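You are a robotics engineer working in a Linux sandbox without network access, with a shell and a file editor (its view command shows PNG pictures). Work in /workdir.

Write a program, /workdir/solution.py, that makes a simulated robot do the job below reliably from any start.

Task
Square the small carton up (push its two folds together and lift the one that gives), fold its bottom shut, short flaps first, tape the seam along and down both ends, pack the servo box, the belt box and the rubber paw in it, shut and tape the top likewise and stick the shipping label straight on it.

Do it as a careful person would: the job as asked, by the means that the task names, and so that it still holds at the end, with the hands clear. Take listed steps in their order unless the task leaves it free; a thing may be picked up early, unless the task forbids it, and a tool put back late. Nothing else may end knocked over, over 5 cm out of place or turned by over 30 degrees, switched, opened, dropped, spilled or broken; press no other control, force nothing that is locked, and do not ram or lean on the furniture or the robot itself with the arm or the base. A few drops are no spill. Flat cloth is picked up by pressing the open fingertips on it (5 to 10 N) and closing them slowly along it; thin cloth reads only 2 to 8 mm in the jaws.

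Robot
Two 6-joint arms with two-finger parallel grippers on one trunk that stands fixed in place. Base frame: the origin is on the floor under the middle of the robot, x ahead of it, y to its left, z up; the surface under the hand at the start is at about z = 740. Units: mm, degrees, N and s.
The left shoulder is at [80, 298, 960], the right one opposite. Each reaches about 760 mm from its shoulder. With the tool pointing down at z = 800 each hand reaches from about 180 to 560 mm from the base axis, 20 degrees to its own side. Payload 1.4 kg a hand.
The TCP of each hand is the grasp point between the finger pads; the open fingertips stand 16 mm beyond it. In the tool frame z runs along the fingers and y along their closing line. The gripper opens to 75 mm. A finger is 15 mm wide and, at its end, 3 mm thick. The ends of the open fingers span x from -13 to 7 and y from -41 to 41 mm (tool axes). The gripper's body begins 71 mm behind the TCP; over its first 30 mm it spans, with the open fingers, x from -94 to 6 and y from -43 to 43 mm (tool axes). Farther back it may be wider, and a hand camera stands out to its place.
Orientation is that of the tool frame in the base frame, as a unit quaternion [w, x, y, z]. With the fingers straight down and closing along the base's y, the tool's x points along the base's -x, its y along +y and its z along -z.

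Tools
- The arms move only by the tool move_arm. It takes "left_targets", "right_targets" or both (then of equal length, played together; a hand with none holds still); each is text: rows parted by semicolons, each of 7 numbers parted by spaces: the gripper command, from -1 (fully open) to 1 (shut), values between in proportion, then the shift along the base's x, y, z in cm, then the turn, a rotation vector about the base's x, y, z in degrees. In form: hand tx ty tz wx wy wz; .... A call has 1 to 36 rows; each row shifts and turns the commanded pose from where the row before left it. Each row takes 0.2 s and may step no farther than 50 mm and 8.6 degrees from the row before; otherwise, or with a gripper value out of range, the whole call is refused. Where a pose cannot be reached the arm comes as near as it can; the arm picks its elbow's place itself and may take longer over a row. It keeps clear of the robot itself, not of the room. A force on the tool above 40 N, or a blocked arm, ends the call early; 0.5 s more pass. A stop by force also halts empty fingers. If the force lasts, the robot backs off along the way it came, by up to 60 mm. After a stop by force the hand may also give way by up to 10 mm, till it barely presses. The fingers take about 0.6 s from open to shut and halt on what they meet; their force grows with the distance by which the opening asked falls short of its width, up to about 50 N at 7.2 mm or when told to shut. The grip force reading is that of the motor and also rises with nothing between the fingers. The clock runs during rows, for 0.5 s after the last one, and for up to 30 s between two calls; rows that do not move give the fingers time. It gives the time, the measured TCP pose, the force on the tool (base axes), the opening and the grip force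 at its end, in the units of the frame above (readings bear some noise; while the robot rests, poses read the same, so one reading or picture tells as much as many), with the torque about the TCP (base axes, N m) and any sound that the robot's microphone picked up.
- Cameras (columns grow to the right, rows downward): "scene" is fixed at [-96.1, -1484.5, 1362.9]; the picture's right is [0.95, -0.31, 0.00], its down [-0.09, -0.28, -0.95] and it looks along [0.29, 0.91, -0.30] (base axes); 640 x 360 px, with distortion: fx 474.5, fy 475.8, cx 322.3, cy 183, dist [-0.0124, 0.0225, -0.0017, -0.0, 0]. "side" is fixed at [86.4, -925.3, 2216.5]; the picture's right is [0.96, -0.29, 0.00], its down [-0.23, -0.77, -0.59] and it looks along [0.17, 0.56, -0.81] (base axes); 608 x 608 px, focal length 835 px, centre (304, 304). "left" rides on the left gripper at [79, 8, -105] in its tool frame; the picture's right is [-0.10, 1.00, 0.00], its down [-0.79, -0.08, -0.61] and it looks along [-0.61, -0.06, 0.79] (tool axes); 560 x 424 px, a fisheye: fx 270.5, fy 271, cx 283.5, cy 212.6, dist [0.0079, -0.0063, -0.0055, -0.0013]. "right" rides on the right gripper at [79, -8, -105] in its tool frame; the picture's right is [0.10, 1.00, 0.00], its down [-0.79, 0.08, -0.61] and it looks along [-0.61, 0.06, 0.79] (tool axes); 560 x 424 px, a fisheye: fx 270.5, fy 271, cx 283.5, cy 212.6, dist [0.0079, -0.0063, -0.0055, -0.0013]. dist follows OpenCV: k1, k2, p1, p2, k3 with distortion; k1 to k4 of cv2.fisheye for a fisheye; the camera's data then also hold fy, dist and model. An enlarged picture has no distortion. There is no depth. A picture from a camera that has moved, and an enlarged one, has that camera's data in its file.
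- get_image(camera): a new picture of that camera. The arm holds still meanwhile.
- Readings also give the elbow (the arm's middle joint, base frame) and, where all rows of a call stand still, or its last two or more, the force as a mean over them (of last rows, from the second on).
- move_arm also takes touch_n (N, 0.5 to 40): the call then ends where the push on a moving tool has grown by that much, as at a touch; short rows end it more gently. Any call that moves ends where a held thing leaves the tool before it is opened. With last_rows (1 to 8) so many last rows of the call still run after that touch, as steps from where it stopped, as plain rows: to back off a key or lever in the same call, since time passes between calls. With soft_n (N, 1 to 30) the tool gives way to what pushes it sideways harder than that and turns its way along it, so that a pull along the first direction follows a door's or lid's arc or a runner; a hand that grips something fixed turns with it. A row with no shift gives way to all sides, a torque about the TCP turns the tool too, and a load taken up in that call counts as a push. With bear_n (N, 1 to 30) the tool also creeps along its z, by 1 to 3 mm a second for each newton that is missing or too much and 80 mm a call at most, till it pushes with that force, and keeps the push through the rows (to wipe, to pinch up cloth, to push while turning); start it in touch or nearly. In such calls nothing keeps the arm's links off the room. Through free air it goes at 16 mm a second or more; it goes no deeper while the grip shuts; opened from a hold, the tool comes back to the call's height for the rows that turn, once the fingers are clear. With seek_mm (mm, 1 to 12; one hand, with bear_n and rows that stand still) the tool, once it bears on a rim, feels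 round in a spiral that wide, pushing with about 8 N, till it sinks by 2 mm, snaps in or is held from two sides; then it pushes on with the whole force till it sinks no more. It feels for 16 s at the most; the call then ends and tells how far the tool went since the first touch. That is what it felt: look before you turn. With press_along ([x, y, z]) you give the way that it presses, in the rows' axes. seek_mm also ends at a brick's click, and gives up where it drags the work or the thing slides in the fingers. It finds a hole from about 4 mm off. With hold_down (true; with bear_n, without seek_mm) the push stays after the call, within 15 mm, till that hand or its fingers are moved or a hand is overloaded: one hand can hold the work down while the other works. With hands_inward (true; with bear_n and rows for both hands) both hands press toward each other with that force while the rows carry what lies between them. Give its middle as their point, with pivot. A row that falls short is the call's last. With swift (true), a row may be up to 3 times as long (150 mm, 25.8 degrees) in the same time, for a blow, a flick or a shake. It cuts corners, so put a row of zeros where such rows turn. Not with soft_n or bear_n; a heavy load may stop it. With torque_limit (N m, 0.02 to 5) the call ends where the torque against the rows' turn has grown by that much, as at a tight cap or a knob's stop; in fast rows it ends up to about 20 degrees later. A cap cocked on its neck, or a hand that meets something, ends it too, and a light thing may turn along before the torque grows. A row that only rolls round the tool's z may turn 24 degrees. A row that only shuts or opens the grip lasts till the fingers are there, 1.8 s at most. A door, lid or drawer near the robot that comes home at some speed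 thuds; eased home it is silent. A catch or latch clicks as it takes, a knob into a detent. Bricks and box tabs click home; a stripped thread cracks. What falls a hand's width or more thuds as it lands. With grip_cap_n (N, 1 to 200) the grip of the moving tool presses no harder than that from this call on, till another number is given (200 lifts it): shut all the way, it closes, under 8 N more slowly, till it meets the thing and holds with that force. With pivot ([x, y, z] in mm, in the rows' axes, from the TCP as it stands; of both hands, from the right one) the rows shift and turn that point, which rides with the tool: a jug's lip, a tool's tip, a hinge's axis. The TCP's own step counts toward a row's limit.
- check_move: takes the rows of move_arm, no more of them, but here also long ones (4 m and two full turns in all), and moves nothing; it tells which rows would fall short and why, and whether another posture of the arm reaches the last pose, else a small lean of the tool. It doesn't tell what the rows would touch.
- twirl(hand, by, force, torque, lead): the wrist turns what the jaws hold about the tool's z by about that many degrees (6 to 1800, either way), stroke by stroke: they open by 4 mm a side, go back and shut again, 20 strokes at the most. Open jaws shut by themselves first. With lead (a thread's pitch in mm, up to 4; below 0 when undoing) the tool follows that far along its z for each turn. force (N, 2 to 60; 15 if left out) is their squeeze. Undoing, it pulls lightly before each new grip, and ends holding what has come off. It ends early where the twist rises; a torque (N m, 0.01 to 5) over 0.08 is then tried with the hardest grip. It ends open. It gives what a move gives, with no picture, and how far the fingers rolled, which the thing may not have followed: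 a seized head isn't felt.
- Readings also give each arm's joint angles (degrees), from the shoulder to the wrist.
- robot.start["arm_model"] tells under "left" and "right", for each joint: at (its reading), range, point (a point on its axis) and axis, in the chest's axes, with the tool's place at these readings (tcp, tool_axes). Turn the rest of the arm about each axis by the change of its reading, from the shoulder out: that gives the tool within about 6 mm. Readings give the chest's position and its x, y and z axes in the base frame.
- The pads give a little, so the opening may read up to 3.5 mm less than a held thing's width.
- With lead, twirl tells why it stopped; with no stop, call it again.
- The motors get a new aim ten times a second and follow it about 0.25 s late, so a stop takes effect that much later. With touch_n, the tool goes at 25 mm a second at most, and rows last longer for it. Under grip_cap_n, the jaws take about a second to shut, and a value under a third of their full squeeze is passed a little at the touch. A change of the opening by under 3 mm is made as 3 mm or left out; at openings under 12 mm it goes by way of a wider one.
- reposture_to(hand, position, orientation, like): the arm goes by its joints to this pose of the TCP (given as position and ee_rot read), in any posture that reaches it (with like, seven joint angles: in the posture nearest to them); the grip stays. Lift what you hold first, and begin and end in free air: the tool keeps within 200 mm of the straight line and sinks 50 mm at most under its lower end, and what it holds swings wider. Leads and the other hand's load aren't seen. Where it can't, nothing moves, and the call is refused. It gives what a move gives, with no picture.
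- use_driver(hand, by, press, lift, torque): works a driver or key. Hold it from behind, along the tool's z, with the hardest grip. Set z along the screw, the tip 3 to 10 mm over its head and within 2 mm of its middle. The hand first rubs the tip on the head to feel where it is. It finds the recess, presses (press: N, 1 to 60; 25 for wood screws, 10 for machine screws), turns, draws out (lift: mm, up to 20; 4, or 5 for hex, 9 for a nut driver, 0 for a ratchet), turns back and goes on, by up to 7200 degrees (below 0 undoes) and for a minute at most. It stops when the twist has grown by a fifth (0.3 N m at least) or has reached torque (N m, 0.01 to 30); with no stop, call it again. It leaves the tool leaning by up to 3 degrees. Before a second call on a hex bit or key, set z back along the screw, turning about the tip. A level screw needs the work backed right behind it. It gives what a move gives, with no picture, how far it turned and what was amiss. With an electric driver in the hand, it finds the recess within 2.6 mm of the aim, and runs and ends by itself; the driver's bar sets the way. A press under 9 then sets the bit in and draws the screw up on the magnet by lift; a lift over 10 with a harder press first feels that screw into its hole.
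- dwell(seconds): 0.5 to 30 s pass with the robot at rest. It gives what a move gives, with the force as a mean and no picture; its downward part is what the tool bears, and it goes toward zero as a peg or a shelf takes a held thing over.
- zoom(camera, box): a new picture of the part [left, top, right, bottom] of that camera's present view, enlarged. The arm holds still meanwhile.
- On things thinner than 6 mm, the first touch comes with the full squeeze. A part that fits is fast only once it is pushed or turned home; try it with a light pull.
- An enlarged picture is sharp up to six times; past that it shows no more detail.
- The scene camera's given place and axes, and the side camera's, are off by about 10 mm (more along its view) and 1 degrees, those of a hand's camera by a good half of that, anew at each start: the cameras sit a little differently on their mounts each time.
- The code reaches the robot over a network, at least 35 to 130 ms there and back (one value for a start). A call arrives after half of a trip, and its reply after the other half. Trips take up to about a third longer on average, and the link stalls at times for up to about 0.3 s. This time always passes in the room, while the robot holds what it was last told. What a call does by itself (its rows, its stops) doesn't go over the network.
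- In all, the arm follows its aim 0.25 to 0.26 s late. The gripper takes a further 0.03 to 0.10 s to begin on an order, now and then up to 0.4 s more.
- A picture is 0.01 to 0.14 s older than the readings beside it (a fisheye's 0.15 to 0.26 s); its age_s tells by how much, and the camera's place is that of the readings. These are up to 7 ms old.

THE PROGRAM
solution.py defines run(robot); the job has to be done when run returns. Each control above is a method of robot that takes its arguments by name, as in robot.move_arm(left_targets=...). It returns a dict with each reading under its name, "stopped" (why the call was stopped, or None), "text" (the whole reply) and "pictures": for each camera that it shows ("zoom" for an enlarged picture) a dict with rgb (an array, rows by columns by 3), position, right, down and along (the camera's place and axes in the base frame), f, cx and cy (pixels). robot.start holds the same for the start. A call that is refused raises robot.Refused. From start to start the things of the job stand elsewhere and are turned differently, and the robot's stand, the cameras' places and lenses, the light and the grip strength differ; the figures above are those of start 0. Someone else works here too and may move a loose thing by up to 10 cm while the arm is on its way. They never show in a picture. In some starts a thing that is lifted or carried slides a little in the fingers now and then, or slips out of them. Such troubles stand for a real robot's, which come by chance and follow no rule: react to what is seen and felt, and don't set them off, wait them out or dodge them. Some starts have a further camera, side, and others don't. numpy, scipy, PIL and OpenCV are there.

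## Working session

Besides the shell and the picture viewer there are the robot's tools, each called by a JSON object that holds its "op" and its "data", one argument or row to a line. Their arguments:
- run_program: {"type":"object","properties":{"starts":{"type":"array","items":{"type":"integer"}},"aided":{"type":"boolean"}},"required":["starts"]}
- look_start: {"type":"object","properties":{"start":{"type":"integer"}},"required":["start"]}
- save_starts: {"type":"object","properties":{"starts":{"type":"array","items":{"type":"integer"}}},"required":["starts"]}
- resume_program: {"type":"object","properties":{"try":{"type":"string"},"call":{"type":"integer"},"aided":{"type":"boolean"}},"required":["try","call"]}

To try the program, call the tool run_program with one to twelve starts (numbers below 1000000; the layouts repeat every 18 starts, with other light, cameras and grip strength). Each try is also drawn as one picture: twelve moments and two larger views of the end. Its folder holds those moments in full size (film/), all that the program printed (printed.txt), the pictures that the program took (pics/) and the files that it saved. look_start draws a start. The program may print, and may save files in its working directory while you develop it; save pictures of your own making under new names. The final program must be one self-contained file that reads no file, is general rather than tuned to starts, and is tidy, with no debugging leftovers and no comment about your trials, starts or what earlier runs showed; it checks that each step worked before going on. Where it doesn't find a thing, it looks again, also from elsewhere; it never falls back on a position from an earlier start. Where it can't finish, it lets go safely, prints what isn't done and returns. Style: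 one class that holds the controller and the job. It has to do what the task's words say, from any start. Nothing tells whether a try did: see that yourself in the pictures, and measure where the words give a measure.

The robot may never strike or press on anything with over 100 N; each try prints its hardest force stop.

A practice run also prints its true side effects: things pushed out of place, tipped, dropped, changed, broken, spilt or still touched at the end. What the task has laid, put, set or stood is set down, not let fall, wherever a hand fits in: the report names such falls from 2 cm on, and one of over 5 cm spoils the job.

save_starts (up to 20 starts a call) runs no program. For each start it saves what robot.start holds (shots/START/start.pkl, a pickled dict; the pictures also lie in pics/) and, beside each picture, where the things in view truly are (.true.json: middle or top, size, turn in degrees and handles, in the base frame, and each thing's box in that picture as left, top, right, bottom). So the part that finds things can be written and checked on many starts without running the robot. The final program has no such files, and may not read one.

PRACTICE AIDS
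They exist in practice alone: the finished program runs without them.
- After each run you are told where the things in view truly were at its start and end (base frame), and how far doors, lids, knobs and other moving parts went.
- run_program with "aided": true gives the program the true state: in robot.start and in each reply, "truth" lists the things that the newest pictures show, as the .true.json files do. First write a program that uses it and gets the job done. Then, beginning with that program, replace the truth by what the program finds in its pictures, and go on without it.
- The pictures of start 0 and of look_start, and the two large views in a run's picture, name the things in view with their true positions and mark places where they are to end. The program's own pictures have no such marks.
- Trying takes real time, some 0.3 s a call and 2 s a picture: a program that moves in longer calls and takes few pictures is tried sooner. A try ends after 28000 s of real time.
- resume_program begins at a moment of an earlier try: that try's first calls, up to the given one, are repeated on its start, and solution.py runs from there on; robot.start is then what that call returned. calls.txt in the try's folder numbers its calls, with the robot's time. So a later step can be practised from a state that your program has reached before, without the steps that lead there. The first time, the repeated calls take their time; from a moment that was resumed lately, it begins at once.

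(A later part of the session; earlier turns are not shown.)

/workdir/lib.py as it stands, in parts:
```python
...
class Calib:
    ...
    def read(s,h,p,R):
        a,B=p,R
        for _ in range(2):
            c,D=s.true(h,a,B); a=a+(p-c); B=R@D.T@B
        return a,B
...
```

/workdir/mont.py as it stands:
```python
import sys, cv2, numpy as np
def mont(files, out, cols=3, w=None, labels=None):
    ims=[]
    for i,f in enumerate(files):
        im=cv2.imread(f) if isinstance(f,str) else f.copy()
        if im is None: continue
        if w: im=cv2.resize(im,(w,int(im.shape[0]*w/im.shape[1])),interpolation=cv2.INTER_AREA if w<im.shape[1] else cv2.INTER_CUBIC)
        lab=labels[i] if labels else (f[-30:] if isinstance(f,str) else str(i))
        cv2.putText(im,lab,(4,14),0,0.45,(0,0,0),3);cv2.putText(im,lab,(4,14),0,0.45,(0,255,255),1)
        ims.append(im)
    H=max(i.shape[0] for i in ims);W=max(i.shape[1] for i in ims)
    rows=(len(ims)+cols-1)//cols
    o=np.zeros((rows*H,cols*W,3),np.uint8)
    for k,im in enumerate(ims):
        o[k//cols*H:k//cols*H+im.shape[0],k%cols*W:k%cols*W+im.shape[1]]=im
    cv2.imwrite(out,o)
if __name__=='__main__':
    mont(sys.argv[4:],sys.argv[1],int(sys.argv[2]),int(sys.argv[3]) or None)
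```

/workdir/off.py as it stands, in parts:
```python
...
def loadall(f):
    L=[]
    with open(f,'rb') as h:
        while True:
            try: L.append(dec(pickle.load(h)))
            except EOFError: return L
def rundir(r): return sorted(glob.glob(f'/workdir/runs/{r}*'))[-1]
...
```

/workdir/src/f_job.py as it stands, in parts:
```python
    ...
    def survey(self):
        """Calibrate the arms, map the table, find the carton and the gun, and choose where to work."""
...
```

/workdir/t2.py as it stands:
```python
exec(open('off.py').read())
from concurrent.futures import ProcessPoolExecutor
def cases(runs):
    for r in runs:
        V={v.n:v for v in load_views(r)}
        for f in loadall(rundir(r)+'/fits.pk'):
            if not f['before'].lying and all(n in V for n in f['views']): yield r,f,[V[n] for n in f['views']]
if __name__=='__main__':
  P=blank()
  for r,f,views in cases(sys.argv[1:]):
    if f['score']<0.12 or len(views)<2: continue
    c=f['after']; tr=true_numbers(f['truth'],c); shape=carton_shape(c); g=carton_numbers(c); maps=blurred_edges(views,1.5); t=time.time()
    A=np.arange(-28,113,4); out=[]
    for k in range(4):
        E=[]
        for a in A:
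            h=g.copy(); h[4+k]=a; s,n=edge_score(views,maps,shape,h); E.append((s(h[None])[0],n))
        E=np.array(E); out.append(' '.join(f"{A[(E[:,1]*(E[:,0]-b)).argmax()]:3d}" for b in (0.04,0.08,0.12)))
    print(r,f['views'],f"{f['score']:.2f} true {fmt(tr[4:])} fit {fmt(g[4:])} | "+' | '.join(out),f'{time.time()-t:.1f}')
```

{"op": "run_program", "data": {
  "starts": [32,33,23,25],
  "aided": true
}}

```text
start 32: the program ran to its end; ended at 896 s after 418 calls; force stops 0; side effects: none; picture: runs/073_start32/film.png
truly, at the start (base frame, mm): small carton middle [509.0, -70.0, 742.0], turned -68.0 degrees; servo box middle [378.0, 270.0, 764.0], turned -83.0 degrees; small carton inside top [470.0, -86.0, 818.0], turned -68.0 degrees; belt box middle [464.0, 225.0, 761.0], turned -88.0 degrees; rubber paw middle [388.0, 167.0, 764.0], turned 94.0 degrees; shipping label middle [567.0, 206.0, 815.0], turned -92.0 degrees; order board middle [420.0, 221.0, 744.0], turned -86.0 degrees; small carton left bottom flap middle [419.0, -69.0, 748.0], turned to 0.0 degrees (shut 90.0, open 0.0); small carton front bottom flap middle [429.0, -102.0, 742.0], turned to 0.0 degrees (shut 90.0, open 0.0); label feeder middle [593.0, 205.0, 777.0], turned -92.0 degrees; small carton left wall middle [495.0, -37.0, 748.0], turned to 2.0 degrees (shut 90.0, open 0.0); small carton back bottom flap middle [485.0, -241.0, 751.0], turned to 0.0 degrees (shut 90.0, open 0.0); small carton left top flap middle [571.0, -6.0, 748.0], turned to 0.0 degrees (shut 90.0, open 0.0); small carton right bottom flap middle [502.0, -272.0, 744.0], turned to -0.0 degrees (shut 90.0, open 0.0); small carton front top flap middle [588.0, -37.0, 742.0], turned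 to 0.0 degrees (shut 90.0, open 0.0); small carton back wall middle [565.0, -208.0, 751.0], turned to 178.0 degrees (shut 90.0, open 0.0)
truly, at the end (base frame, mm): small carton middle [400.0, -139.0, 864.0], turned -32.0 degrees; servo box middle [378.0, 270.0, 764.0], turned -83.0 degrees; small carton inside top [441.0, -74.0, 906.0], turned -32.0 degrees; belt box middle [464.0, 225.0, 761.0], turned -88.0 degrees; rubber paw middle [388.0, 167.0, 764.0], turned 94.0 degrees; shipping label middle [567.0, 206.0, 815.0], turned -92.0 degrees; red tape gun middle [503.0, -550.0, 767.0], turned 124.0 degrees; order board middle [420.0, 221.0, 744.0], turned -86.0 degrees; label feeder middle [593.0, 205.0, 777.0], turned -92.0 degrees; small carton left wall middle [349.0, -16.0, 864.0], turned to 87.4 degrees (shut 90.0, open 0.0); small carton left bottom flap middle [380.0, -38.0, 902.0], turned to 99.4 degrees (shut 90.0, open 0.0); small carton back wall middle [487.0, -13.0, 864.0], turned to 92.6 degrees (shut 90.0, open 0.0); small carton left top flap middle [349.0, -16.0, 782.0], turned to 0.0 degrees (shut 90.0, open 0.0); teal t-shirt middle [689.0, 429.0, 772.0], its own corners (two of the hem, then the upper outer ends) [[604.0, 415.0, 742.0], [681.0, 433.0, 741.0], [737.0, 331.0, 741.0], [632.0, 503.0, 741.0]], the middle of its top edge [779.0, 402.0, 742.0], 20% lying open; small carton back bottom flap middle [473.0, -36.0, 938.0], turned to 46.6 degrees (shut 90.0, open 0.0); small carton back top flap middle [487.0, -14.0, 778.0], turned to 2.1 degrees (shut 90.0, open 0.0)
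truly, parts that move: small carton left bottom flap turns from 90 (shut) to 0 (open) degrees: 0 at the start, 0 to 169.5 on the way, 99.4 at the end; small carton front bottom flap turns from 90 (shut) to 0 (open) degrees: 0 at the start, -19.5 to 82.2 on the way, 45.7 at the end; small carton left wall turns from 90 (shut) to 0 (open) degrees: 2 at the start, 2 to 135 on the way, 87.4 at the end; small carton back bottom flap turns from 90 (shut) to 0 (open) degrees: 0 at the start, -13.1 to 83.7 on the way, 46.6 at the end; small carton left top flap turns from 90 (shut) to 0 (open) degrees: 0 at the start, 0 to 0 on the way, 0 at the end; small carton right bottom flap turns from 90 (shut) to 0 (open) degrees: -0 at the start, -3.1 to 170.3 on the way, 99.2 at the end; small carton front top flap turns from 90 (shut) to 0 (open) degrees: 0 at the start, -0.8 to 3.7 on the way, 1.1 at the end; small carton back wall turns from 90 (shut) to 0 (open) degrees: 178 at the start, 45 to 178 on the way, 92.6 at the end
the tape gun is no longer where it was; looking again
the tape gun is no longer where it was; looking again
the tape gun is no longer where it was; looking again
the tape gun is no longer where it was; looking again
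the tape gun is no longer where it was; looking again
the tape gun is no longer where it was; looking again
the tape gun is no longer where it was; looking again
the tape gun is no longer where it was; looking again
the tape gun is no longer where it was; looking again
the tape gun is no longer where it was; looking again
Could not drops: 10 tries did not do it. Not done: drops.

start 33: the program ran to its end; ended at 1018 s after 495 calls; force stops 1, the hardest at 40 N; side effects: none; picture: runs/073_start33/film.png
truly, at the start (base frame, mm): small carton middle [447.0, -85.0, 742.0], turned -97.0 degrees; servo box middle [377.0, 294.0, 764.0], turned -86.0 degrees; small carton inside top [406.0, -80.0, 818.0], turned -97.0 degrees; belt box middle [460.0, 244.0, 761.0], turned -91.0 degrees; rubber paw middle [381.0, 190.0, 764.0], turned 91.0 degrees; shipping label middle [586.0, 211.0, 815.0], turned -72.0 degrees; small carton left bottom flap middle [370.0, -40.0, 748.0], turned to 0.0 degrees (shut 90.0, open 0.0); small carton front bottom flap middle [362.0, -75.0, 742.0], turned to 0.0 degrees (shut 90.0, open 0.0); order board middle [416.0, 243.0, 744.0], turned -89.0 degrees; small carton left wall middle [452.0, -51.0, 748.0], turned to 2.0 degrees (shut 90.0, open 0.0); small carton back bottom flap middle [343.0, -223.0, 751.0], turned to 0.0 degrees (shut 90.0, open 0.0); small carton right bottom flap middle [342.0, -259.0, 744.0], turned to -0.0 degrees (shut 90.0, open 0.0); small carton back wall middle [429.0, -234.0, 751.0], turned to 178.0 degrees (shut 90.0, open 0.0); small carton left top flap middle [534.0, -61.0, 748.0], turned to 0.0 degrees (shut 90.0, open 0.0); small carton front top flap middle [533.0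, -96.0, 742.0], turned to 0.0 degrees (shut 90.0, open 0.0); small carton right wall middle [424.0, -269.0, 744.0], turned to 2.0 degrees (shut 90.0, open 0.0)
truly, at the end (base frame, mm): small carton middle [311.0, -81.0, 864.0], turned -35.0 degrees; servo box middle [377.0, 294.0, 764.0], turned -86.0 degrees; small carton inside top [355.0, -18.0, 906.0], turned -35.0 degrees; belt box middle [460.0, 244.0, 761.0], turned -91.0 degrees; rubber paw middle [381.0, 190.0, 764.0], turned 91.0 degrees; shipping label middle [586.0, 211.0, 815.0], turned -72.0 degrees; red tape gun middle [477.0, -512.0, 767.0], turned -140.0 degrees; order board middle [416.0, 243.0, 744.0], turned -89.0 degrees; small carton back wall middle [405.0, 41.0, 864.0], turned to 92.6 degrees (shut 90.0, open 0.0); small carton left wall middle [266.0, 44.0, 864.0], turned to 87.4 degrees (shut 90.0, open 0.0); small carton back bottom flap middle [390.0, 20.0, 941.0], turned to 41.8 degrees (shut 90.0, open 0.0); label feeder middle [610.0, 219.0, 777.0], turned -72.0 degrees; teal t-shirt middle [639.0, 429.0, 772.0], its own corners (two of the hem, then the upper outer ends) [[554.0, 415.0, 742.0], [631.0, 433.0, 741.0], [687.0, 331.0, 741.0], [582.0, 503.0, 741.0]], the middle of its top edge [729.0, 402.0, 742.0], 20% lying open; small carton left bottom flap middle [296.0, 21.0, 902.0], turned to 99.0 degrees (shut 90.0, open 0.0); small carton back top flap middle [404.0, 40.0, 778.0], turned to 1.7 degrees (shut 90.0, open 0.0); small carton left top flap middle [266.0, 44.0, 782.0], turned to 0.0 degrees (shut 90.0, open 0.0)
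truly, parts that move: small carton left bottom flap turns from 90 (shut) to 0 (open) degrees: 0 at the start, 0 to 169.5 on the way, 99 at the end; small carton front bottom flap turns from 90 (shut) to 0 (open) degrees: 0 at the start, -19.2 to 87.2 on the way, 48.7 at the end; small carton left wall turns from 90 (shut) to 0 (open) degrees: 2 at the start, 2 to 135 on the way, 87.4 at the end; small carton back bottom flap turns from 90 (shut) to 0 (open) degrees: 0 at the start, -13.6 to 89.5 on the way, 41.8 at the end; small carton right bottom flap turns from 90 (shut) to 0 (open) degrees: -0 at the start, -1.9 to 169.6 on the way, 99.1 at the end; small carton back wall turns from 90 (shut) to 0 (open) degrees: 178 at the start, 45 to 178 on the way, 92.6 at the end; small carton left top flap turns from 90 (shut) to 0 (open) degrees: 0 at the start, 0 to 0 on the way, 0 at the end; small carton front top flap turns from 90 (shut) to 0 (open) degrees: 0 at the start, -1.3 to 4.6 on the way, 0.7 at the end
a move ended early: stopped in row 36 (right hand): the arm was blocked (hand on something outside); the commanded pose is now the measured one; looking again
the tape gun is no longer where it was; looking again
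the tape gun is no longer where it was; looking again
the tape gun is no longer where it was; looking again
the tape gun is no longer where it was; looking again
a move ended early: stopped in row 1 (right hand): the force on the tool passed its limit at 40 N (the readings are from after the stop); the commanded pose is now the measured one; looking again
the tape gun is no longer where it was; looking again
the tape gun is no longer where it was; looking again
the tape gun is no longer where it was; looking again
the tape gun is no longer where it was; looking again
the tape gun is no longer where it was; looking again
Could not drops: 10 tries did not do it. Not done: drops.

start 23: the program ran to its end; ended at 521 s after 240 calls; force stops 0; side effects: none; picture: runs/073_start23/film.png
truly, at the start (base frame, mm): small carton middle [440.0, -31.0, 742.0], turned -99.0 degrees; servo box middle [340.0, 317.0, 764.0], turned -87.0 degrees; small carton inside top [399.0, -24.0, 818.0], turned -99.0 degrees; belt box middle [422.0, 265.0, 761.0], turned -92.0 degrees; rubber paw middle [342.0, 213.0, 764.0], turned 90.0 degrees; shipping label middle [536.0, 204.0, 815.0], turned -105.0 degrees; small carton front bottom flap middle [355.0, -17.0, 742.0], turned to 0.0 degrees (shut 90.0, open 0.0); small carton left bottom flap middle [365.0, 17.0, 748.0], turned to 0.0 degrees (shut 90.0, open 0.0); small carton back bottom flap middle [330.0, -165.0, 751.0], turned to 0.0 degrees (shut 90.0, open 0.0); small carton right bottom flap middle [328.0, -200.0, 744.0], turned to -0.0 degrees (shut 90.0, open 0.0); small carton left wall middle [446.0, 4.0, 748.0], turned to 2.0 degrees (shut 90.0, open 0.0); small carton back wall middle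 [415.0, -179.0, 751.0], turned to 178.0 degrees (shut 90.0, open 0.0); small carton right wall middle [410.0, -214.0, 744.0], turned to 2.0 degrees (shut 90.0, open 0.0); order board middle [378.0, 265.0, 744.0], turned -90.0 degrees; small carton left top flap middle [527.0, -10.0, 748.0], turned to 0.0 degrees (shut 90.0, open 0.0); small carton front top flap middle [525.0, -45.0, 742.0], turned to 0.0 degrees (shut 90.0, open 0.0)
truly, at the end (base frame, mm): small carton middle [446.0, -42.0, 742.0], turned -87.0 degrees; servo box middle [340.0, 317.0, 764.0], turned -87.0 degrees; small carton inside top [404.0, -44.0, 819.0], turned -87.0 degrees; belt box middle [422.0, 265.0, 761.0], turned -92.0 degrees; rubber paw middle [342.0, 213.0, 764.0], turned 90.0 degrees; shipping label middle [536.0, 204.0, 815.0], turned -105.0 degrees; small carton left bottom flap middle [362.0, -11.0, 748.0], turned to 0.4 degrees (shut 90.0, open 0.0); small carton front bottom flap middle [360.0, -47.0, 742.0], turned to -0.1 degrees (shut 90.0, open 0.0); small carton back bottom flap middle [368.0, -196.0, 751.0], turned to 0.0 degrees (shut 90.0, open 0.0); small carton right bottom flap middle [374.0, -231.0, 744.0], turned to -0.0 degrees (shut 90.0, open 0.0); small carton left wall middle [444.0, -7.0, 748.0], turned to 2.0 degrees (shut 90.0, open 0.0); small carton back wall middle [454.0, -192.0, 751.0], turned to 178.0 degrees (shut 90.0, open 0.0); small carton right wall middle [456.0, -227.0, 744.0], turned to 2.0 degrees (shut 90.0, open 0.0); small carton right top flap middle [538.0, -223.0, 744.0], turned to -0.0 degrees (shut 90.0, open 0.0); small carton back top flap middle [540.0, -187.0, 751.0], turned to 0.0 degrees (shut 90.0, open 0.0); small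 carton left top flap middle [527.0, -3.0, 748.0], turned to 0.0 degrees (shut 90.0, open 0.0)
truly, parts that move: small carton front bottom flap turns from 90 (shut) to 0 (open) degrees: 0 at the start, -0.1 to 0.1 on the way, -0.1 at the end; small carton left bottom flap turns from 90 (shut) to 0 (open) degrees: 0 at the start, 0 to 0.5 on the way, 0.4 at the end; small carton back bottom flap turns from 90 (shut) to 0 (open) degrees: 0 at the start, 0 to 0 on the way, 0 at the end; small carton right bottom flap turns from 90 (shut) to 0 (open) degrees: -0 at the start, -0 to -0 on the way, -0 at the end; small carton left wall turns from 90 (shut) to 0 (open) degrees: 2 at the start, 2 to 2 on the way, 2 at the end; small carton back wall turns from 90 (shut) to 0 (open) degrees: 178 at the start, 178 to 178 on the way, 178 at the end; small carton right wall turns from 90 (shut) to 0 (open) degrees: 2 at the start, 2 to 2 on the way, 2 at the end; small carton left top flap turns from 90 (shut) to 0 (open) degrees: 0 at the start, 0 to 0 on the way, 0 at the end
Could not square the carton up: 6 tries did not do it. Not done: square the carton up; stand it on its top; turn the carton to shut its bottom; fold the short flaps of the bottom; fold the long flaps of the bottom; drops.

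start 25: the program ran to its end; ended at 812 s after 369 calls; force stops 0; side effects: none; picture: runs/073_start25/film.png
truly, at the start (base frame, mm): small carton middle [489.0, -31.0, 742.0], turned -83.0 degrees; servo box middle [396.0, 315.0, 764.0], turned -91.0 degrees; small carton inside top [447.0, -37.0, 818.0], turned -83.0 degrees; belt box middle [475.0, 258.0, 761.0], turned -96.0 degrees; rubber paw middle [391.0, 211.0, 764.0], turned 86.0 degrees; shipping label middle [657.0, 262.0, 815.0], turned -120.0 degrees; small carton left bottom flap middle [403.0, -7.0, 748.0], turned to 0.0 degrees (shut 90.0, open 0.0); small carton front bottom flap middle [404.0, -42.0, 742.0], turned to 0.0 degrees (shut 90.0, open 0.0); small carton back bottom flap middle [423.0, -191.0, 751.0], turned to 0.0 degrees (shut 90.0, open 0.0); small carton left wall middle [485.0, 4.0, 748.0], turned to 2.0 degrees (shut 90.0, open 0.0); small carton right bottom flap middle [431.0, -225.0, 744.0], turned to -0.0 degrees (shut 90.0, open 0.0); shop rag middle [133.0, 822.0, 961.0], its own corners [[244.0, 708.0, 961.0], [249.0, 926.0, 961.0], [29.0, 932.0, 961.0], [24.0, 714.0, 961.0]], 100% lying open; top tool chest drawer middle [-50.0, 667.0, 872.0], slid to 0.0 (shut 0.0, open 375.0); small carton back wall middle [508.0, -180.0, 751.0], turned to 178.0 degrees (shut 90.0, open 0.0); small carton right wall middle [513.0, -215.0, 744.0], turned to 2.0 degrees (shut 90.0, open 0.0); small carton left top flap middle [566.0, 14.0, 748.0], turned to 0.0 degrees (shut 90.0, open 0.0)
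truly, at the end (base frame, mm): small carton middle [383.0, -149.0, 864.0], turned -33.0 degrees; servo box middle [392.0, 350.0, 764.0], turned -102.0 degrees; small carton inside top [426.0, -85.0, 906.0], turned -33.0 degrees; belt box middle [434.0, 342.0, 762.0], turned -102.0 degrees; rubber paw middle [391.0, 211.0, 764.0], turned 86.0 degrees; shipping label middle [657.0, 262.0, 815.0], turned -120.0 degrees; small carton front bottom flap middle [399.0, -125.0, 937.0], turned to 49.8 degrees (shut 90.0, open 0.0); small carton left bottom flap middle [365.0, -47.0, 902.0], turned to 99.3 degrees (shut 90.0, open 0.0); small carton back bottom flap middle [457.0, -49.0, 936.0], turned to 50.5 degrees (shut 90.0, open 0.0); small carton left wall middle [335.0, -25.0, 864.0], turned to 87.4 degrees (shut 90.0, open 0.0); red tape gun middle [466.0, 356.0, 808.0], turned 27.0 degrees; small carton right bottom flap middle [491.0, -126.0, 902.0], turned to 99.0 degrees (shut 90.0, open 0.0); small carton back wall middle [473.0, -25.0, 864.0], turned to 92.6 degrees (shut 90.0, open 0.0); small carton left top flap middle [335.0, -25.0, 782.0], turned to 0.0 degrees (shut 90.0, open 0.0); order board middle [431.0, 261.0, 744.0], turned -94.0 degrees; small carton front top flap middle [384.0, -148.0, 778.0], turned to 1.5 degrees (shut 90.0, open 0.0)
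truly, parts that move: small carton left bottom flap turns from 90 (shut) to 0 (open) degrees: 0 at the start, 0 to 170 on the way, 99.3 at the end; small carton front bottom flap turns from 90 (shut) to 0 (open) degrees: 0 at the start, -17.8 to 87.6 on the way, 49.8 at the end; small carton back bottom flap turns from 90 (shut) to 0 (open) degrees: 0 at the start, -12.9 to 89.9 on the way, 50.5 at the end; small carton left wall turns from 90 (shut) to 0 (open) degrees: 2 at the start, 2 to 135 on the way, 87.4 at the end; small carton right bottom flap turns from 90 (shut) to 0 (open) degrees: -0 at the start, -2.5 to 169.7 on the way, 99 at the end; top tool chest drawer slides from 0 (shut) to 375 (open) mm: 0 at the start, 0 to 0 on the way, 0 at the end; small carton back wall turns from 90 (shut) to 0 (open) degrees: 178 at the start, 45 to 178 on the way, 92.6 at the end; small carton right wall turns from 90 (shut) to 0 (open) degrees: 2 at the start, 2 to 135 on the way, 87.4 at the end
Could not drops: the right camera finds no place to look from. Not done: drops.
```

```bash
cd /workdir && for s in 32 33 25; do echo == $s; sed -n '/== 8 drops/,$p' runs/073_start$s/notes.txt | grep -v "^  \|Traceback\|no longer\|landed wall" | cut -c1-150 | awk '!seen[substr($0,5)]++' | head -32; done; echo; sed -n '/== 2/,$p' runs/073_start23/notes.txt | cut -c1-170 | head -24; grep -n "open_sheet\|lift\|expect" runs/073_start23/moves.txt | head -14 | cut -c1-200
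```

```text
== 32
== 33
== 25

== 2 lay the flat carton out call 62 t 168.5 cpu 26
76   carton 0.22 guess 440 -115 -78 2 0 0 0 0 fit 433 -125 -92 2 0 0 0 0 true 443 -119 -90 2 0 -0 0 0 z 742 9.2s
90   carton 0.22 guess 440 -115 -78 2 0 0 0 0 fit 434 -123 -90 2 0 0 0 0 true 443 -119 -89 2 0 -0 0 0 z 742 9.8s
104   carton 0.22 guess 440 -115 -78 2 0 0 0 0 fit 435 -127 -89 2 0 0 0 0 true 446 -119 -87 2 0 -0 0 0 z 742 8.6s
== 3 square the carton up call 104 t 269.3 cpu 56
121   carton 0.14 guess 435 -113 -89 35 0 0 0 0 fit 435 -113 -89 35 0 0 0 0 true 446 -119 -87 2 0 -0 -0 0 z 742 0.4s
127   carton 0.23 guess 435 -127 -89 2 0 0 0 0 fit 435 -119 -89 2 0 0 0 0 true 446 -119 -87 2 0 -0 -0 0 z 742 5.1s
144   carton 0.14 guess 434 -105 -89 35 0 0 0 0 fit 434 -105 -89 35 0 0 0 0 true 446 -118 -87 2 0 -0 -0 0 z 742 0.3s
150   carton 0.22 guess 435 -119 -89 2 0 0 0 0 fit 436 -120 -88 2 0 0 0 0 true 446 -118 -87 2 0 -0 -0 0 z 742 7.9s
167   carton 0.14 guess 435 -107 -88 35 0 0 0 0 fit 435 -107 -88 35 0 0 0 0 true 449 -119 -87 2 0 -0 -0 0 z 742 0.3s
173   carton 0.25 guess 436 -120 -88 2 0 0 0 0 fit 437 -119 -89 2 0 0 0 0 true 449 -119 -87 2 0 -0 -0 0 z 742 1.3s
188   carton 0.13 guess 437 -105 -89 35 0 0 0 0 fit 437 -105 -89 35 0 0 0 0 true 449 -119 -87 2 0 -0 -0 0 z 742 0.3s
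194   carton 0.22 guess 437 -119 -89 2 0 0 0 0 fit 439 -127 -89 2 0 0 0 0 true 449 -119 -87 2 0 -0 -0 0 z 742 7.7s
211   carton 0.14 guess 438 -113 -89 35 0 0 0 0 fit 438 -113 -89 35 0 0 0 0 true 450 -118 -87 2 0 -0 -0 0 z 742 0.3s
217   carton 0.25 guess 439 -127 -89 2 0 0 0 0 fit 439 -121 -89 2 0 0 0 0 true 450 -118 -87 2 0 -0 -0 0 z 742 4.6s
232   carton 0.15 guess 438 -107 -89 35 0 0 0 0 fit 438 -107 -89 35 0 0 0 0 true 450 -118 -87 2 0 -0 -0 0 z 742 0.3s
238   carton 0.23 guess 439 -121 -89 2 0 0 0 0 fit 440 -127 -89 2 0 0 0 0 true 450 -118 -87 2 0 -0 -0 0 z 742 4.9s
Traceback (most recent call last):
  File "solution.py", line 2055, in go
    try: return step()
                ~~~~^^
  File "solution.py", line 1511, in square_up
    self.insist(lambda: self.carton.wall > 84, lambda: self.open_sheet(next(heights)), tries=6)
    ~~~~~~~~~~~^^^^^^^^^^^^^^^^^^^^^^^^^^^^^^^^^^^^^^^^^^^^^^^^^^^^^^^^^^^^^^^^^^^^^^^^^^^^^^^^
34:107 open_sheet | l at 294 -59 755 miss -1 -1 -5 lag -1 -1 -4 0 0 0 F -0 0 2 w 0.0 | r at 418 -331 751 miss -3 3 -5 lag -2 2 -4 0 0 0 F -1 0 0 w 75.0 
35:108 open_sheet | l at 294 -58 750 miss -0 -2 0 lag -1 -3 -3 0 0 0 F -0 0 0 w 0.0 | r at 416 -329 746 miss -1 1 0 lag -3 3 -4 0 0 0 F 0 0 0 w 75.0 
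36:109 open_sheet | l at 293 -58 749 miss 0 -2 1 lag -1 -4 -3 0 0 0 F -0 1 0 w 0.0 | r at 413 -328 744 miss 2 0 2 lag -2 3 -2 0 0 0 F 1 -1 1 w 75.0 
37:110 open_sheet | l at 294 -59 748 miss 0 -1 2 lag -1 -5 -1 0 0 0 F -1 1 2 w 0.0 | r at 413 -328 744 miss 2 -0 2 lag -0 3 -1 0 0 0 F 0 -1 0 w 75.0 
38:111 open_sheet | l at 296 -60 746 miss 2 0 1 lag -1 -5 -1 0 0 0 F -1 2 1 w 0.0 
39:112 open_sheet | l at 300 -62 748 miss 2 2 -1 lag -1 -3 -1 0 0 0 F -2 2 1 w 0.0 
40:113 open_sheet | l at 304 -60 747 miss 1 0 -0 lag -1 -3 -1 0 0 0 F -1 1 1 w 0.0 
41:114 open_sheet | l at 307 -58 746 miss 2 -2 1 lag -1 -4 -1 0 0 0 F -1 3 1 w 0.0 
42:115 open_sheet | l at 311 -60 747 miss 2 1 -0 lag -1 -4 -1 0 0 0 F -2 3 1 w 0.0 
43:116 open_sheet | l at 315 -59 747 miss 2 -1 0 lag -1 -5 -1 0 0 0 F -1 1 0 w 0.0 
44:117 open_sheet | l at 319 -60 748 miss 2 1 -1 lag -1 -4 -1 0 0 0 F -2 0 0 w 0.0 
45:118 open_sheet | l at 317 -59 743 miss 3 -0 -0 lag -1 -4 -1 0 0 0 F -3 -0 11 w 0.0 
46:119 open_sheet | r at 411 -303 742 miss 3 -7 -1 lag -0 3 -1 0 0 0 F -1 -3 1 w 75.0 
47:120 open_sheet | r at 410 -271 816 miss 4 -8 4 lag -0 3 -1 0 0 0 F 0 0 -1 w 75.0 
```

```bash
cd /workdir && sed -n '/def open_sheet/,/def flap_aims/p' src/f_job.py
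```

```text
    def open_sheet(self, ledge_height):
        """Hold the lower sheet by the strip that the upper one leaves free, push the other fold in and lift it over."""
        carton = self.carton
        front = on_table(*at(carton_frame(carton), -WIDTH / 2 * cosd(carton.wall), 0, 0)[:2], carton.yaw)
        holding, lifting = front.R @ axes(vec(0.24, 0.53, -1), -X), front.R @ axes(mix(-Z, -X, 30), -Y)
        low_finger = TIP - 39 * np.sign(lifting[2, 1]) * Y

        def lift(x, z, force=ZERO):
            return Aim(at(front, x, -25, z), lifting, low_finger, front.R @ force)

        def swing(first, last, push):
            radii = {angle: np.interp(angle, (10, 60), (150, 138)) for angle in np.linspace(first, last, 2 + abs(last - first) // 5)}
            self.drive(gain=0, right=[lift(108 + radius * cosd(angle), radius * sind(angle) - 3 * cosd(angle),
                                           vec(-push * max(0, 1 - angle / 60), 0, cosd(angle)))
                                      for angle, radius in radii.items()])

        def expect(wall):
            x, y, _ = at(front, WIDTH / 2 * cosd(wall), 0, 0)
            self.carton = carton._replace(x=x, y=y, wall=wall)
        self.opening = {'left': SHUT, 'right': OPEN}
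        self.travel(left=Aim(at(front, 5, -150, 100), holding), right=lift(280, 100))
        self.settle(1.5, left=Aim(at(front, 5, -140, ledge_height + 3), holding), right=lift(276, 6))
        for y in np.linspace(-136, -113, 7):
            self.drive(gain=0.8, left=Aim(at(front, 5, y, ledge_height), holding, gives=front.R[:, 1]))
        self.drive(4, gain=0, left=Aim(at(front, 5, -113, 3), holding, force=way(front, 0, 1, -8)))
        self.drive(4, gain=0, right=[lift(274, 1), lift(258, 1, -3 * X)])
        swing(2, 35, 3)
        expect(35)
        if self.fit_carton([self.picture('left')], search=False) > SURE and self.carton.wall > 24:
            swing(35, 155, 2)
            self.wait(3)
            swing(155, 65, 0)
            expect(88)
        else:
            swing(35, 2, 0)
            expect(FLAT.wall)
        self.drive(15, gain=0, left=[Aim(at(front, 5, y, z), holding) for y, z in ((-116, 16), (-140, 45), (-150, 110))],
                   right=[lift(250, z) for z in ((115, 125, 140) if self.carton.wall > 45 else (20, 60, 110))])

    def square_up(self):
        heights = iter((7, 9.5, 4.5, 7, 11, 6))
        self.insist(lambda: self.carton.wall > 84, lambda: self.open_sheet(next(heights)), tries=6)

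    # ----------------------------------------------------------------------------------------- handling the carton

    def clasp(self, course, swing, outcome):
        """Squeeze the carton's end walls between one pad of each hand, and take that line through rows of x, y, z and yaw."""
        def aims(x, y, z, yaw, gap=0, squeeze=0):
            frame, result = Pose(vec(x, y, z), spin(Z, yaw)), {}
            for hand in HANDS:
                inward = way(frame, -SIDE[hand], 0, 0)
                R = frame.R @ spin(X, 10 if hand == 'left' else swing) @ axes(mix(-Z, -SIDE[hand] * X, 32), -Y)
                result[hand] = Aim(frame.p - (LENGTH / 2 + CARD + gap) * inward, R,
                                   TIP - OPEN / 2 * np.sign(R[:, 1] @ inward) * Y, squeeze * (inward + 0.14 * Z),
                                   gives=inward * bool(squeeze))
            return result
        box = carton_box(self.carton)
        above = vec(0, 0, max(55, box.p[2] + box.half[2] + 15 - course[0][2]), 0)
        self.opening = {hand: OPEN for hand in HANDS}
        self.travel(**aims(*course[0] + above, 20))
        self.drive(gain=0.7, **aims(*course[0], 15))
        self.drive(**aims(*course[0], 6))
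        self.drive(5, **aims(*course[0], 0, 5))
        self.carton = outcome
        for row in course[1:]:
            self.drive(**aims(*row, 0, 5))
        self.lag = {hand: lag / 3 for hand, lag in self.lag.items()}
        self.drive(gain=0.7, **aims(*course[-1], 16))
        self.drive(20, gain=0, **aims(*course[-1] + above, 25))

    def shift_carton(self, start, goal):
        """Clasp the carton along the line at x, y, z and yaw, and carry it just clear of the table to x, y and yaw."""
        change = np.insert(goal, 2, start[2]) - start
        self.clasp([start + share * change + (0, 0, lift, 0)
                    for share, lift in ((0, 0), (0, 9), (0.35, 9), (0.7, 9), (1, 9), (1, 0))],
                   30, Carton(*goal, *self.carton[3:]))

    def swing_tube(self):
        """Turn the lying tube on the bench, so that the right hand has room to reach into it."""
        carton = self.carton
        line = at(carton_frame(carton), (WIDTH / 2 - 17) * cosd(carton.wall), 0, WIDTH * sind(carton.wall) - 10)
        self.shift_carton(np.r_[line, carton.yaw], np.r_[self.bench + (-5, 5), -48])

    def carry(self, lean, course):
        """Pinch the short flap at +x and take the carton through rows of x, y, yaw, roll and lift, to stand at the last."""
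        carton, shear = self.carton, spin(Z, self.carton.wall - 90)
        reach = 74 if carton.lying else 62
        point = (LENGTH + CARD) / 2 * X + shear @ vec(-reach * sind(carton.flaps[1]), -22, HINGES[1] + reach)

        def aim(x, y, yaw, roll, lift, back=0, lean=lean):
            height = middle_height(carton) * cosd(roll) + (WIDTH / 2 + CARD) * sind(roll)
            body = Pose(vec(x, y, TABLE + height + lift), spin(Z, yaw) @ spin(X, roll))
            return Aim(at(body, *point), body.R @ shear @ axes(mix(-Z, -Y, lean), -Y), back * Z)
        start = (*carton[:3], 90 * carton.lying)
        self.opening['right'] = 40
        self.travel(right=aim(*start, 70 * carton.lying, 55))
        self.settle(turn_gain=0.7, right=aim(*start, 0, 45))
        self.settle(3, 12, right=aim(*start, 0))
        pinched = 1.2 < self.grip('right', SHUT) < 6
        if pinched:
            start = course[-1][:4]
            self.carton = Carton(*start[:3], *carton[3:5], False, carton.shut)
            self.drive(gain=0, right=[aim(*row) for row in course])
            self.drive(5, gain=0, right=aim(*start, 1))
        self.grip('right', 30)
        self.drive(15, gain=0, right=aim(*start, 1, 55, min(lean, 5) if pinched else lean))

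    def stand_up(self):
        """Roll the lying carton up, so that the end to be worked on is on top."""
        def roll():
            start, goal = vec(*self.carton[:3]), np.r_[self.bench - (8, 12), PACK_YAW if self.carton.shut else -150]
            self.carry(32, [(*start + share * (goal - start), angle, lift)
                            for share, angle, lift in ((0.06, 75, 10), (0.45, 45, 22), (0.75, 20, 22), (1, 0, 16))])
        self.insist(lambda: not self.carton.lying, lambda: self.swing_tube() if self.carton.yaw < -60 else roll(), tries=5)

    def turn_to(self, place, yaw, within):
        """Bring the standing carton to a place and a heading: by a short flap while that stands up, else clasped."""
        def turn():
            start, goal = vec(*self.carton[:3]), np.r_[place, yaw - (self.carton.wall - 90) / 2]
            if self.carton.flaps[1] < 20:
                self.carry(-15, [(*start + share * (goal - start), 0, 10) for share in (0, 0.25, 0.5, 0.75, 1)])
            else:
                self.shift_carton(np.insert(start, 2, TABLE + top_of(self.carton) - 22), goal)

        def is_there():
            return norm(place - self.carton[:2]) < 3.5 * within and abs(yaw - yaw_of(square_frame(self.carton))) < within
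        self.insist(is_there, turn)

    def tip_over(self):
        """Tip the carton on to a long wall, sliding it back on its edge to make room."""
        self.turn_to(self.bench, WORK_YAW - 6, 6)
        frame, height = square_frame(self.carton), top_of(self.carton)
        slides = grid(np.arange(-20, 51, 10), np.arange(-200, -129, 10), 0)
        far_end = grid(np.linspace(-115, 115, 7), (130 + height, 155 + height), 0)
        room = on_map(self.free_room, at(frame, *np.moveaxis(slides[:, None] + far_end, -1, 0))).min(-1)
        off_table = np.maximum(15 - on_map(self.edge_room, at(frame, *(slides + (-60, 77, 0)).T)), 0)
        too_near = np.maximum(240 - at(frame, *(slides + (-113, 8, 0)).T)[:, 0], 0)
        slide = slides[np.argmin(np.maximum(20 - room, 0) + off_table + 3 * too_near + norm(slides + 150 * Y) / 8)]
        x, y, _ = at(frame, *slide + (77 + middle_height(self.carton)) * Y)
        self.clasp([np.r_[at(frame, *vec(0, 77, up) + share * slide + spin(X, -angle) @ vec(0, -134, height - 17)), yaw_of(frame)]
                    for angle, share, up in ((0, 0, 0), (10, 0, 0), (15, 0.5, 0), (21, 1, 0), (30, 1, -3), (42, 1, -3),
                                             (55, 1, -3), (70, 1, -3), (82, 1, 0), (90, 1, 0))],
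                   42, Carton(x, y, yaw_of(frame), 180 - self.carton.wall, np.zeros(4), True, True))

    # ----------------------------------------------------------------------------------------------------- folding

    def flap_aims(self, flaps, angles, radii=56, pushes=0, sinks=2, ups=0):
```

```bash
cd /workdir && sed -n '1,/== 4/p' runs/072_start23/notes.txt | cut -c1-170 | head -24;  sed -n '1,/== 2/p' runs/073_start23/notes.txt | cut -c1-170; grep "open_sheet\|drag" runs/072_start23/moves.txt | head -44 | cut -c1-200 | sed -n '4,8p;18,44p'; python3 - <<'E'
exec(open('off.py').read())
for r in ('072_start23','073_start23'):
    e=loadall(rundir(r)+'/survey.pk')[0]['errors']; print(e['left'],e['right'])
E
grep -n "==" runs/073_start32/notes.txt | tail -5
```

```text
== 0 survey the table call 0 t 0.0 cpu 0
bench [425. -70.] gun [ 432.9 -434.2  -18.9] carton 415 -111 -101
42   gun True 434 -422 -13 ([460.0, -416.0, 769.0], -12.0, 0)
46   carton 0.25 guess 415 -111 -101 2 0 0 0 0 fit 415 -108 -101 2 0 0 0 0 true 428 -106 -99 2 0 -0 0 0 z 742 0.9s
48 s0 wall 2 b 0 0 0 0 t 0 0 0 0 [440.0, -31.0, 742.0] -99.0 0
== 1 lay the tape gun ready call 48 t 134.7 cpu 23
50   gun True 428 -419 -12 ([460.0, -416.0, 769.0], -12.0, 0)
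63   gun True 377 -573 31 ([406.0, -572.0, 769.0], 33.0, 0)
64 s1 wall 2 b 0 0 0 0 t 0 0 0 0 [440.0, -31.0, 742.0] -99.0 0
== 2 lay the flat carton out call 64 t 164.9 cpu 24
76   carton 0.27 guess 440 -115 -78 2 0 0 0 0 fit 446 -117 -82 2 0 0 0 0 true 458 -111 -81 2 0 -0 0 0 z 742 1.7s
77 s2 wall 2 b 0 0 0 0 t 0 0 0 0 [446.0, -36.0, 742.0] -81.0 0
== 3 square the carton up call 77 t 192.2 cpu 26
94   carton 0.30 guess 444 -104 -82 35 0 0 0 0 fit 453 -107 -82 29 1 -1 -1 2 true 463 -98 -81 29 0 -0 -0 0 z 745 0.3s
102   carton 0.29 guess 436 -46 -82 88 0 0 0 0 fit 446 -40 -83 89 3 2 -1 -4 true 455 -36 -82 89 0 -0 -0 -1 z 742 1.7s
103 s3 wall 89 b 0 0 0 -1 t 1 0 0 -1 [455.0, -35.0, 742.0] -82.0 0
== 4 stand it on its top call 103 t 246.8 cpu 29
== 0 survey the table call 0 t 0.0 cpu 0
bench [425. -70.] gun [ 431.5 -422.2  -14.3    0. ] carton 417 -106 -100
42   gun True 433 -421 -12 0 ([460.0, -416.0, 769.0], -12.0, 0)
46   carton 0.21 guess 417 -106 -100 2 0 0 0 0 fit 418 -105 -101 2 0 0 0 0 true 428 -106 -99 2 0 -0 0 0 z 742 4.6s
== 1 lay the tape gun ready call 46 t 132.7 cpu 25
48   gun True 426 -420 -13 0 ([460.0, -416.0, 769.0], -12.0, 0)
57 lay 370 -570 30 0
62   gun True 373 -570 31 0 ([404.0, -570.0, 769.0], 31.0, 0)
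== 2 lay the flat carton out call 62 t 168.5 cpu 26
70 drag_sheet | l at 417 -17 751 miss 3 0 -3 lag 7 1 -4 1 0 0 F -2 6 8 w 74.8 | r at 456 -215 750 miss 4 2 -2 lag 12 3 -2 -1 0 -0 F -6 -1 9 w 74.9 
71 drag_sheet | l at 419 -18 751 miss 1 1 -3 lag 8 3 -4 1 0 0 F -2 6 9 w 74.7 | r at 464 -213 751 miss -4 0 -3 lag 9 3 -2 -1 0 -0 F -7 -2 8 w 74.9 
80 open_sheet | l at 298 -71 755 miss -0 4 -5 lag -0 3 -4 0 0 0 F -1 4 1 w 0.0 | r at 450 -324 751 miss -1 4 -5 lag -1 3 -4 0 0 0 F -3 -0 2 w 75.0 
81 open_sheet | l at 298 -69 751 miss -0 1 -1 lag -0 4 -5 0 0 0 F -0 -1 1 w 0.0 | r at 451 -321 748 miss -1 1 -2 lag -2 4 -6 0 0 0 F -0 -0 1 w 75.0 
82 open_sheet | l at 297 -66 749 miss 1 -1 1 lag 0 3 -4 0 0 0 F -0 -0 -0 w 0.0 | r at 448 -320 744 miss 1 -0 2 lag -1 4 -4 0 0 0 F -1 0 0 w 75.0 
92 open_sheet | r at 442 -297 737 miss 4 -5 4 lag 0 4 -3 0 0 0 F 4 -4 1 w 75.0 
93 open_sheet | r at 447 -276 808 miss -5 6 12 lag 0 4 -3 0 0 0 F 4 -3 -2 w 75.0 
95 open_sheet | r at 408 -58 836 miss -0 28 -34 lag 0 4 -3 0 0 0 F -3 -12 18 w 75.0 
97 open_sheet | r at 432 -207 865 miss 2 -5 -1 lag 0 4 -3 0 0 0 F -3 0 0 w 75.0 
98 open_sheet | l at 289 -66 839 miss -1 -3 11 lag 1 -1 -2 0 0 0 F -1 2 -1 w 0.0 | r at 444 -289 875 miss 2 -5 5 lag 0 4 -3 0 0 0 F -3 0 -0 w 75.0 
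[ 1.  -0.6  0.4 -0.8 -1.6 -0.5  1.8 -0.2 -1.6 -0.1  0.3 -0. ] [-2.4  0.1  0.5  2.7 -3.5  1.5 -6.2  8.9  4.4 -0.   0.1 -0.1]
[ 0.8  0.2  1.  -2.  -1.6 -0.7  1.5 -0.3  0.  -0.   0.1 -0.1] [-2.5  1.   0.8  1.7 -3.5  1.3 -7.5  8.9  5.7 -0.   0.2 -0.1]
14:== 4 stand it on its top call 98 t 258.3 cpu 37
17:== 5 turn the carton to shut its bottom call 128 t 320.9 cpu 48
19:== 6 fold the short flaps of the bottom call 142 t 354.8 cpu 55
23:== 7 fold the long flaps of the bottom call 214 t 512.4 cpu 66
27:== drop 0 0.4958525715050255 268
```

```bash
cd /workdir && cat t3.py | cut -c1-200; grep "drag_sheet" runs/073_start23/moves.txt | head -12 | cut -c1-190; grep "drag_sheet" runs/072_start23/moves.txt | head -8 | cut -c1-190; python3 t3.py 073_start23:104 073_start23:121 072_start23:76 2>&1 | tail -3
```

```text
exec(open('t2.py').read().split("if __name__")[0])
ims=[]
want=[(a.split(':')[0],int(a.split(':')[1])) for a in sys.argv[1:]]
for r,f,views in cases(sorted({w[0] for w in want})):
    if (r,f['views'][-1]) in want:
        c=f['after']; S=carton_shape(c)(carton_numbers(c))
        for v in views: ims.append(cv2.resize(crop(v,draw(v,S),S),(600,600)))
while len(ims)%2: ims.append(0*ims[0])
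cv2.imwrite('v/a.png',np.vstack([np.hstack(ims[i:i+2]) for i in range(0,len(ims),2)]))
65 drag_sheet | l at 440 -8 771 miss -2 1 -5 lag -2 1 -4 0 0 0 F 1 -1 1 w 75.0 | r at 399 -203 771 miss -1 -1 -5 lag -0 -0 -4 -0 0 -0 F -1 0 1 w 75.0 
66 drag_sheet | l at 438 -7 768 miss -0 0 -2 lag -2 1 -6 1 0 0 F -1 0 0 w 75.0 | r at 397 -205 764 miss 2 1 2 lag 1 1 -3 -0 0 -0 F -1 0 1 w 75.0 
67 drag_sheet | l at 412 -15 744 miss 8 -2 4 lag 4 -0 -6 1 0 0 F 1 2 6 w 74.8 | r at 463 -214 747 miss -3 1 1 lag -1 1 -3 -0 0 -0 F -3 -0 2 w 75.0 
68 drag_sheet | l at 412 -16 743 miss 8 -1 5 lag 10 -1 -6 1 0 0 F -2 5 6 w 74.7 | r at 468 -213 748 miss -8 -0 -0 lag -8 1 -3 -0 0 -0 F -2 0 2 w 75.0 
69 drag_sheet | l at 414 -17 743 miss 7 -0 5 lag 15 -2 -6 1 0 0 F -3 5 7 w 74.6 | r at 466 -213 747 miss -6 -0 1 lag -13 1 -3 -0 0 -0 F 2 0 2 w 75.0 
70 drag_sheet | l at 414 -17 743 miss 6 -0 5 lag 20 -2 -6 1 0 0 F -4 5 8 w 74.6 | r at 465 -212 747 miss -6 -1 1 lag -17 0 -3 -0 0 -0 F 4 0 -0 w 75.0 
71 drag_sheet | l at 416 -17 744 miss 4 0 4 lag 24 -2 -6 1 0 0 F -4 6 8 w 74.6 | r at 462 -213 747 miss -3 -0 1 lag -20 -0 -3 -0 0 -0 F 3 1 0 w 75.0 
79 drag_sheet | l at 448 -25 773 miss -3 -1 -7 lag -3 -0 -6 1 0 0 F 1 -0 0 w 75.0 | r at 424 -223 770 miss -3 -1 -4 lag -2 -1 -4 -0 0 -0 F -1 0 2 w 75.0 
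80 drag_sheet | l at 445 -26 767 miss -0 -0 -1 lag -3 -1 -7 1 1 0 F 0 0 2 w 75.0 | r at 421 -225 766 miss 0 1 -0 lag -2 -0 -4 -0 0 -0 F 2 -1 0 w 75.0 
81 drag_sheet | l at 424 -16 741 miss 4 0 7 lag -0 -0 -7 1 1 0 F 2 -1 7 w 75.0 | r at 450 -212 746 miss 1 -2 2 lag -1 -2 -4 -0 0 -0 F -4 -1 3 w 75.0 
82 drag_sheet | l at 424 -16 741 miss 4 0 7 lag 3 -0 -7 1 1 0 F 0 2 6 w 75.0 | r at 457 -211 746 miss -5 -3 2 lag -5 -4 -4 -0 0 -0 F -3 -1 1 w 75.0 
83 drag_sheet | l at 425 -15 741 miss 3 -0 7 lag 6 -1 -7 1 1 0 F -0 2 6 w 75.0 | r at 458 -212 746 miss -6 -3 2 lag -10 -6 -4 -0 0 -0 F 1 2 3 w 74.9 
67 drag_sheet | l at 435 -12 771 miss -1 2 -5 lag -1 2 -4 0 0 0 F -0 1 2 w 75.0 | r at 397 -205 768 miss -2 -1 -2 lag -1 -1 -1 -0 0 -0 F -2 1 2 w 75.0 
68 drag_sheet | l at 434 -10 766 miss 1 0 -0 lag -0 2 -4 1 0 0 F -2 2 1 w 75.0 | r at 395 -206 767 miss -0 -0 -1 lag -2 -1 -2 -1 0 -0 F -1 -0 1 w 75.0 
69 drag_sheet | l at 414 -16 751 miss 6 -1 -3 lag 4 1 -4 1 0 0 F -0 5 7 w 74.7 | r at 445 -215 750 miss 14 2 -2 lag 9 1 -2 -1 0 -0 F -7 -2 10 w 74.9 
70 drag_sheet | l at 417 -17 751 miss 3 0 -3 lag 7 1 -4 1 0 0 F -2 6 8 w 74.8 | r at 456 -215 750 miss 4 2 -2 lag 12 3 -2 -1 0 -0 F -6 -1 9 w 74.9 
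71 drag_sheet | l at 419 -18 751 miss 1 1 -3 lag 8 3 -4 1 0 0 F -2 6 9 w 74.7 | r at 464 -213 751 miss -4 0 -3 lag 9 3 -2 -1 0 -0 F -7 -2 8 w 74.9 
    return _nx.concatenate(arrs, 0, dtype=dtype, casting=casting)
           ~~~~~~~~~~~~~~~^^^^^^^^^^^^^^^^^^^^^^^^^^^^^^^^^^^^^^^
ValueError: need at least one array to concatenate
```

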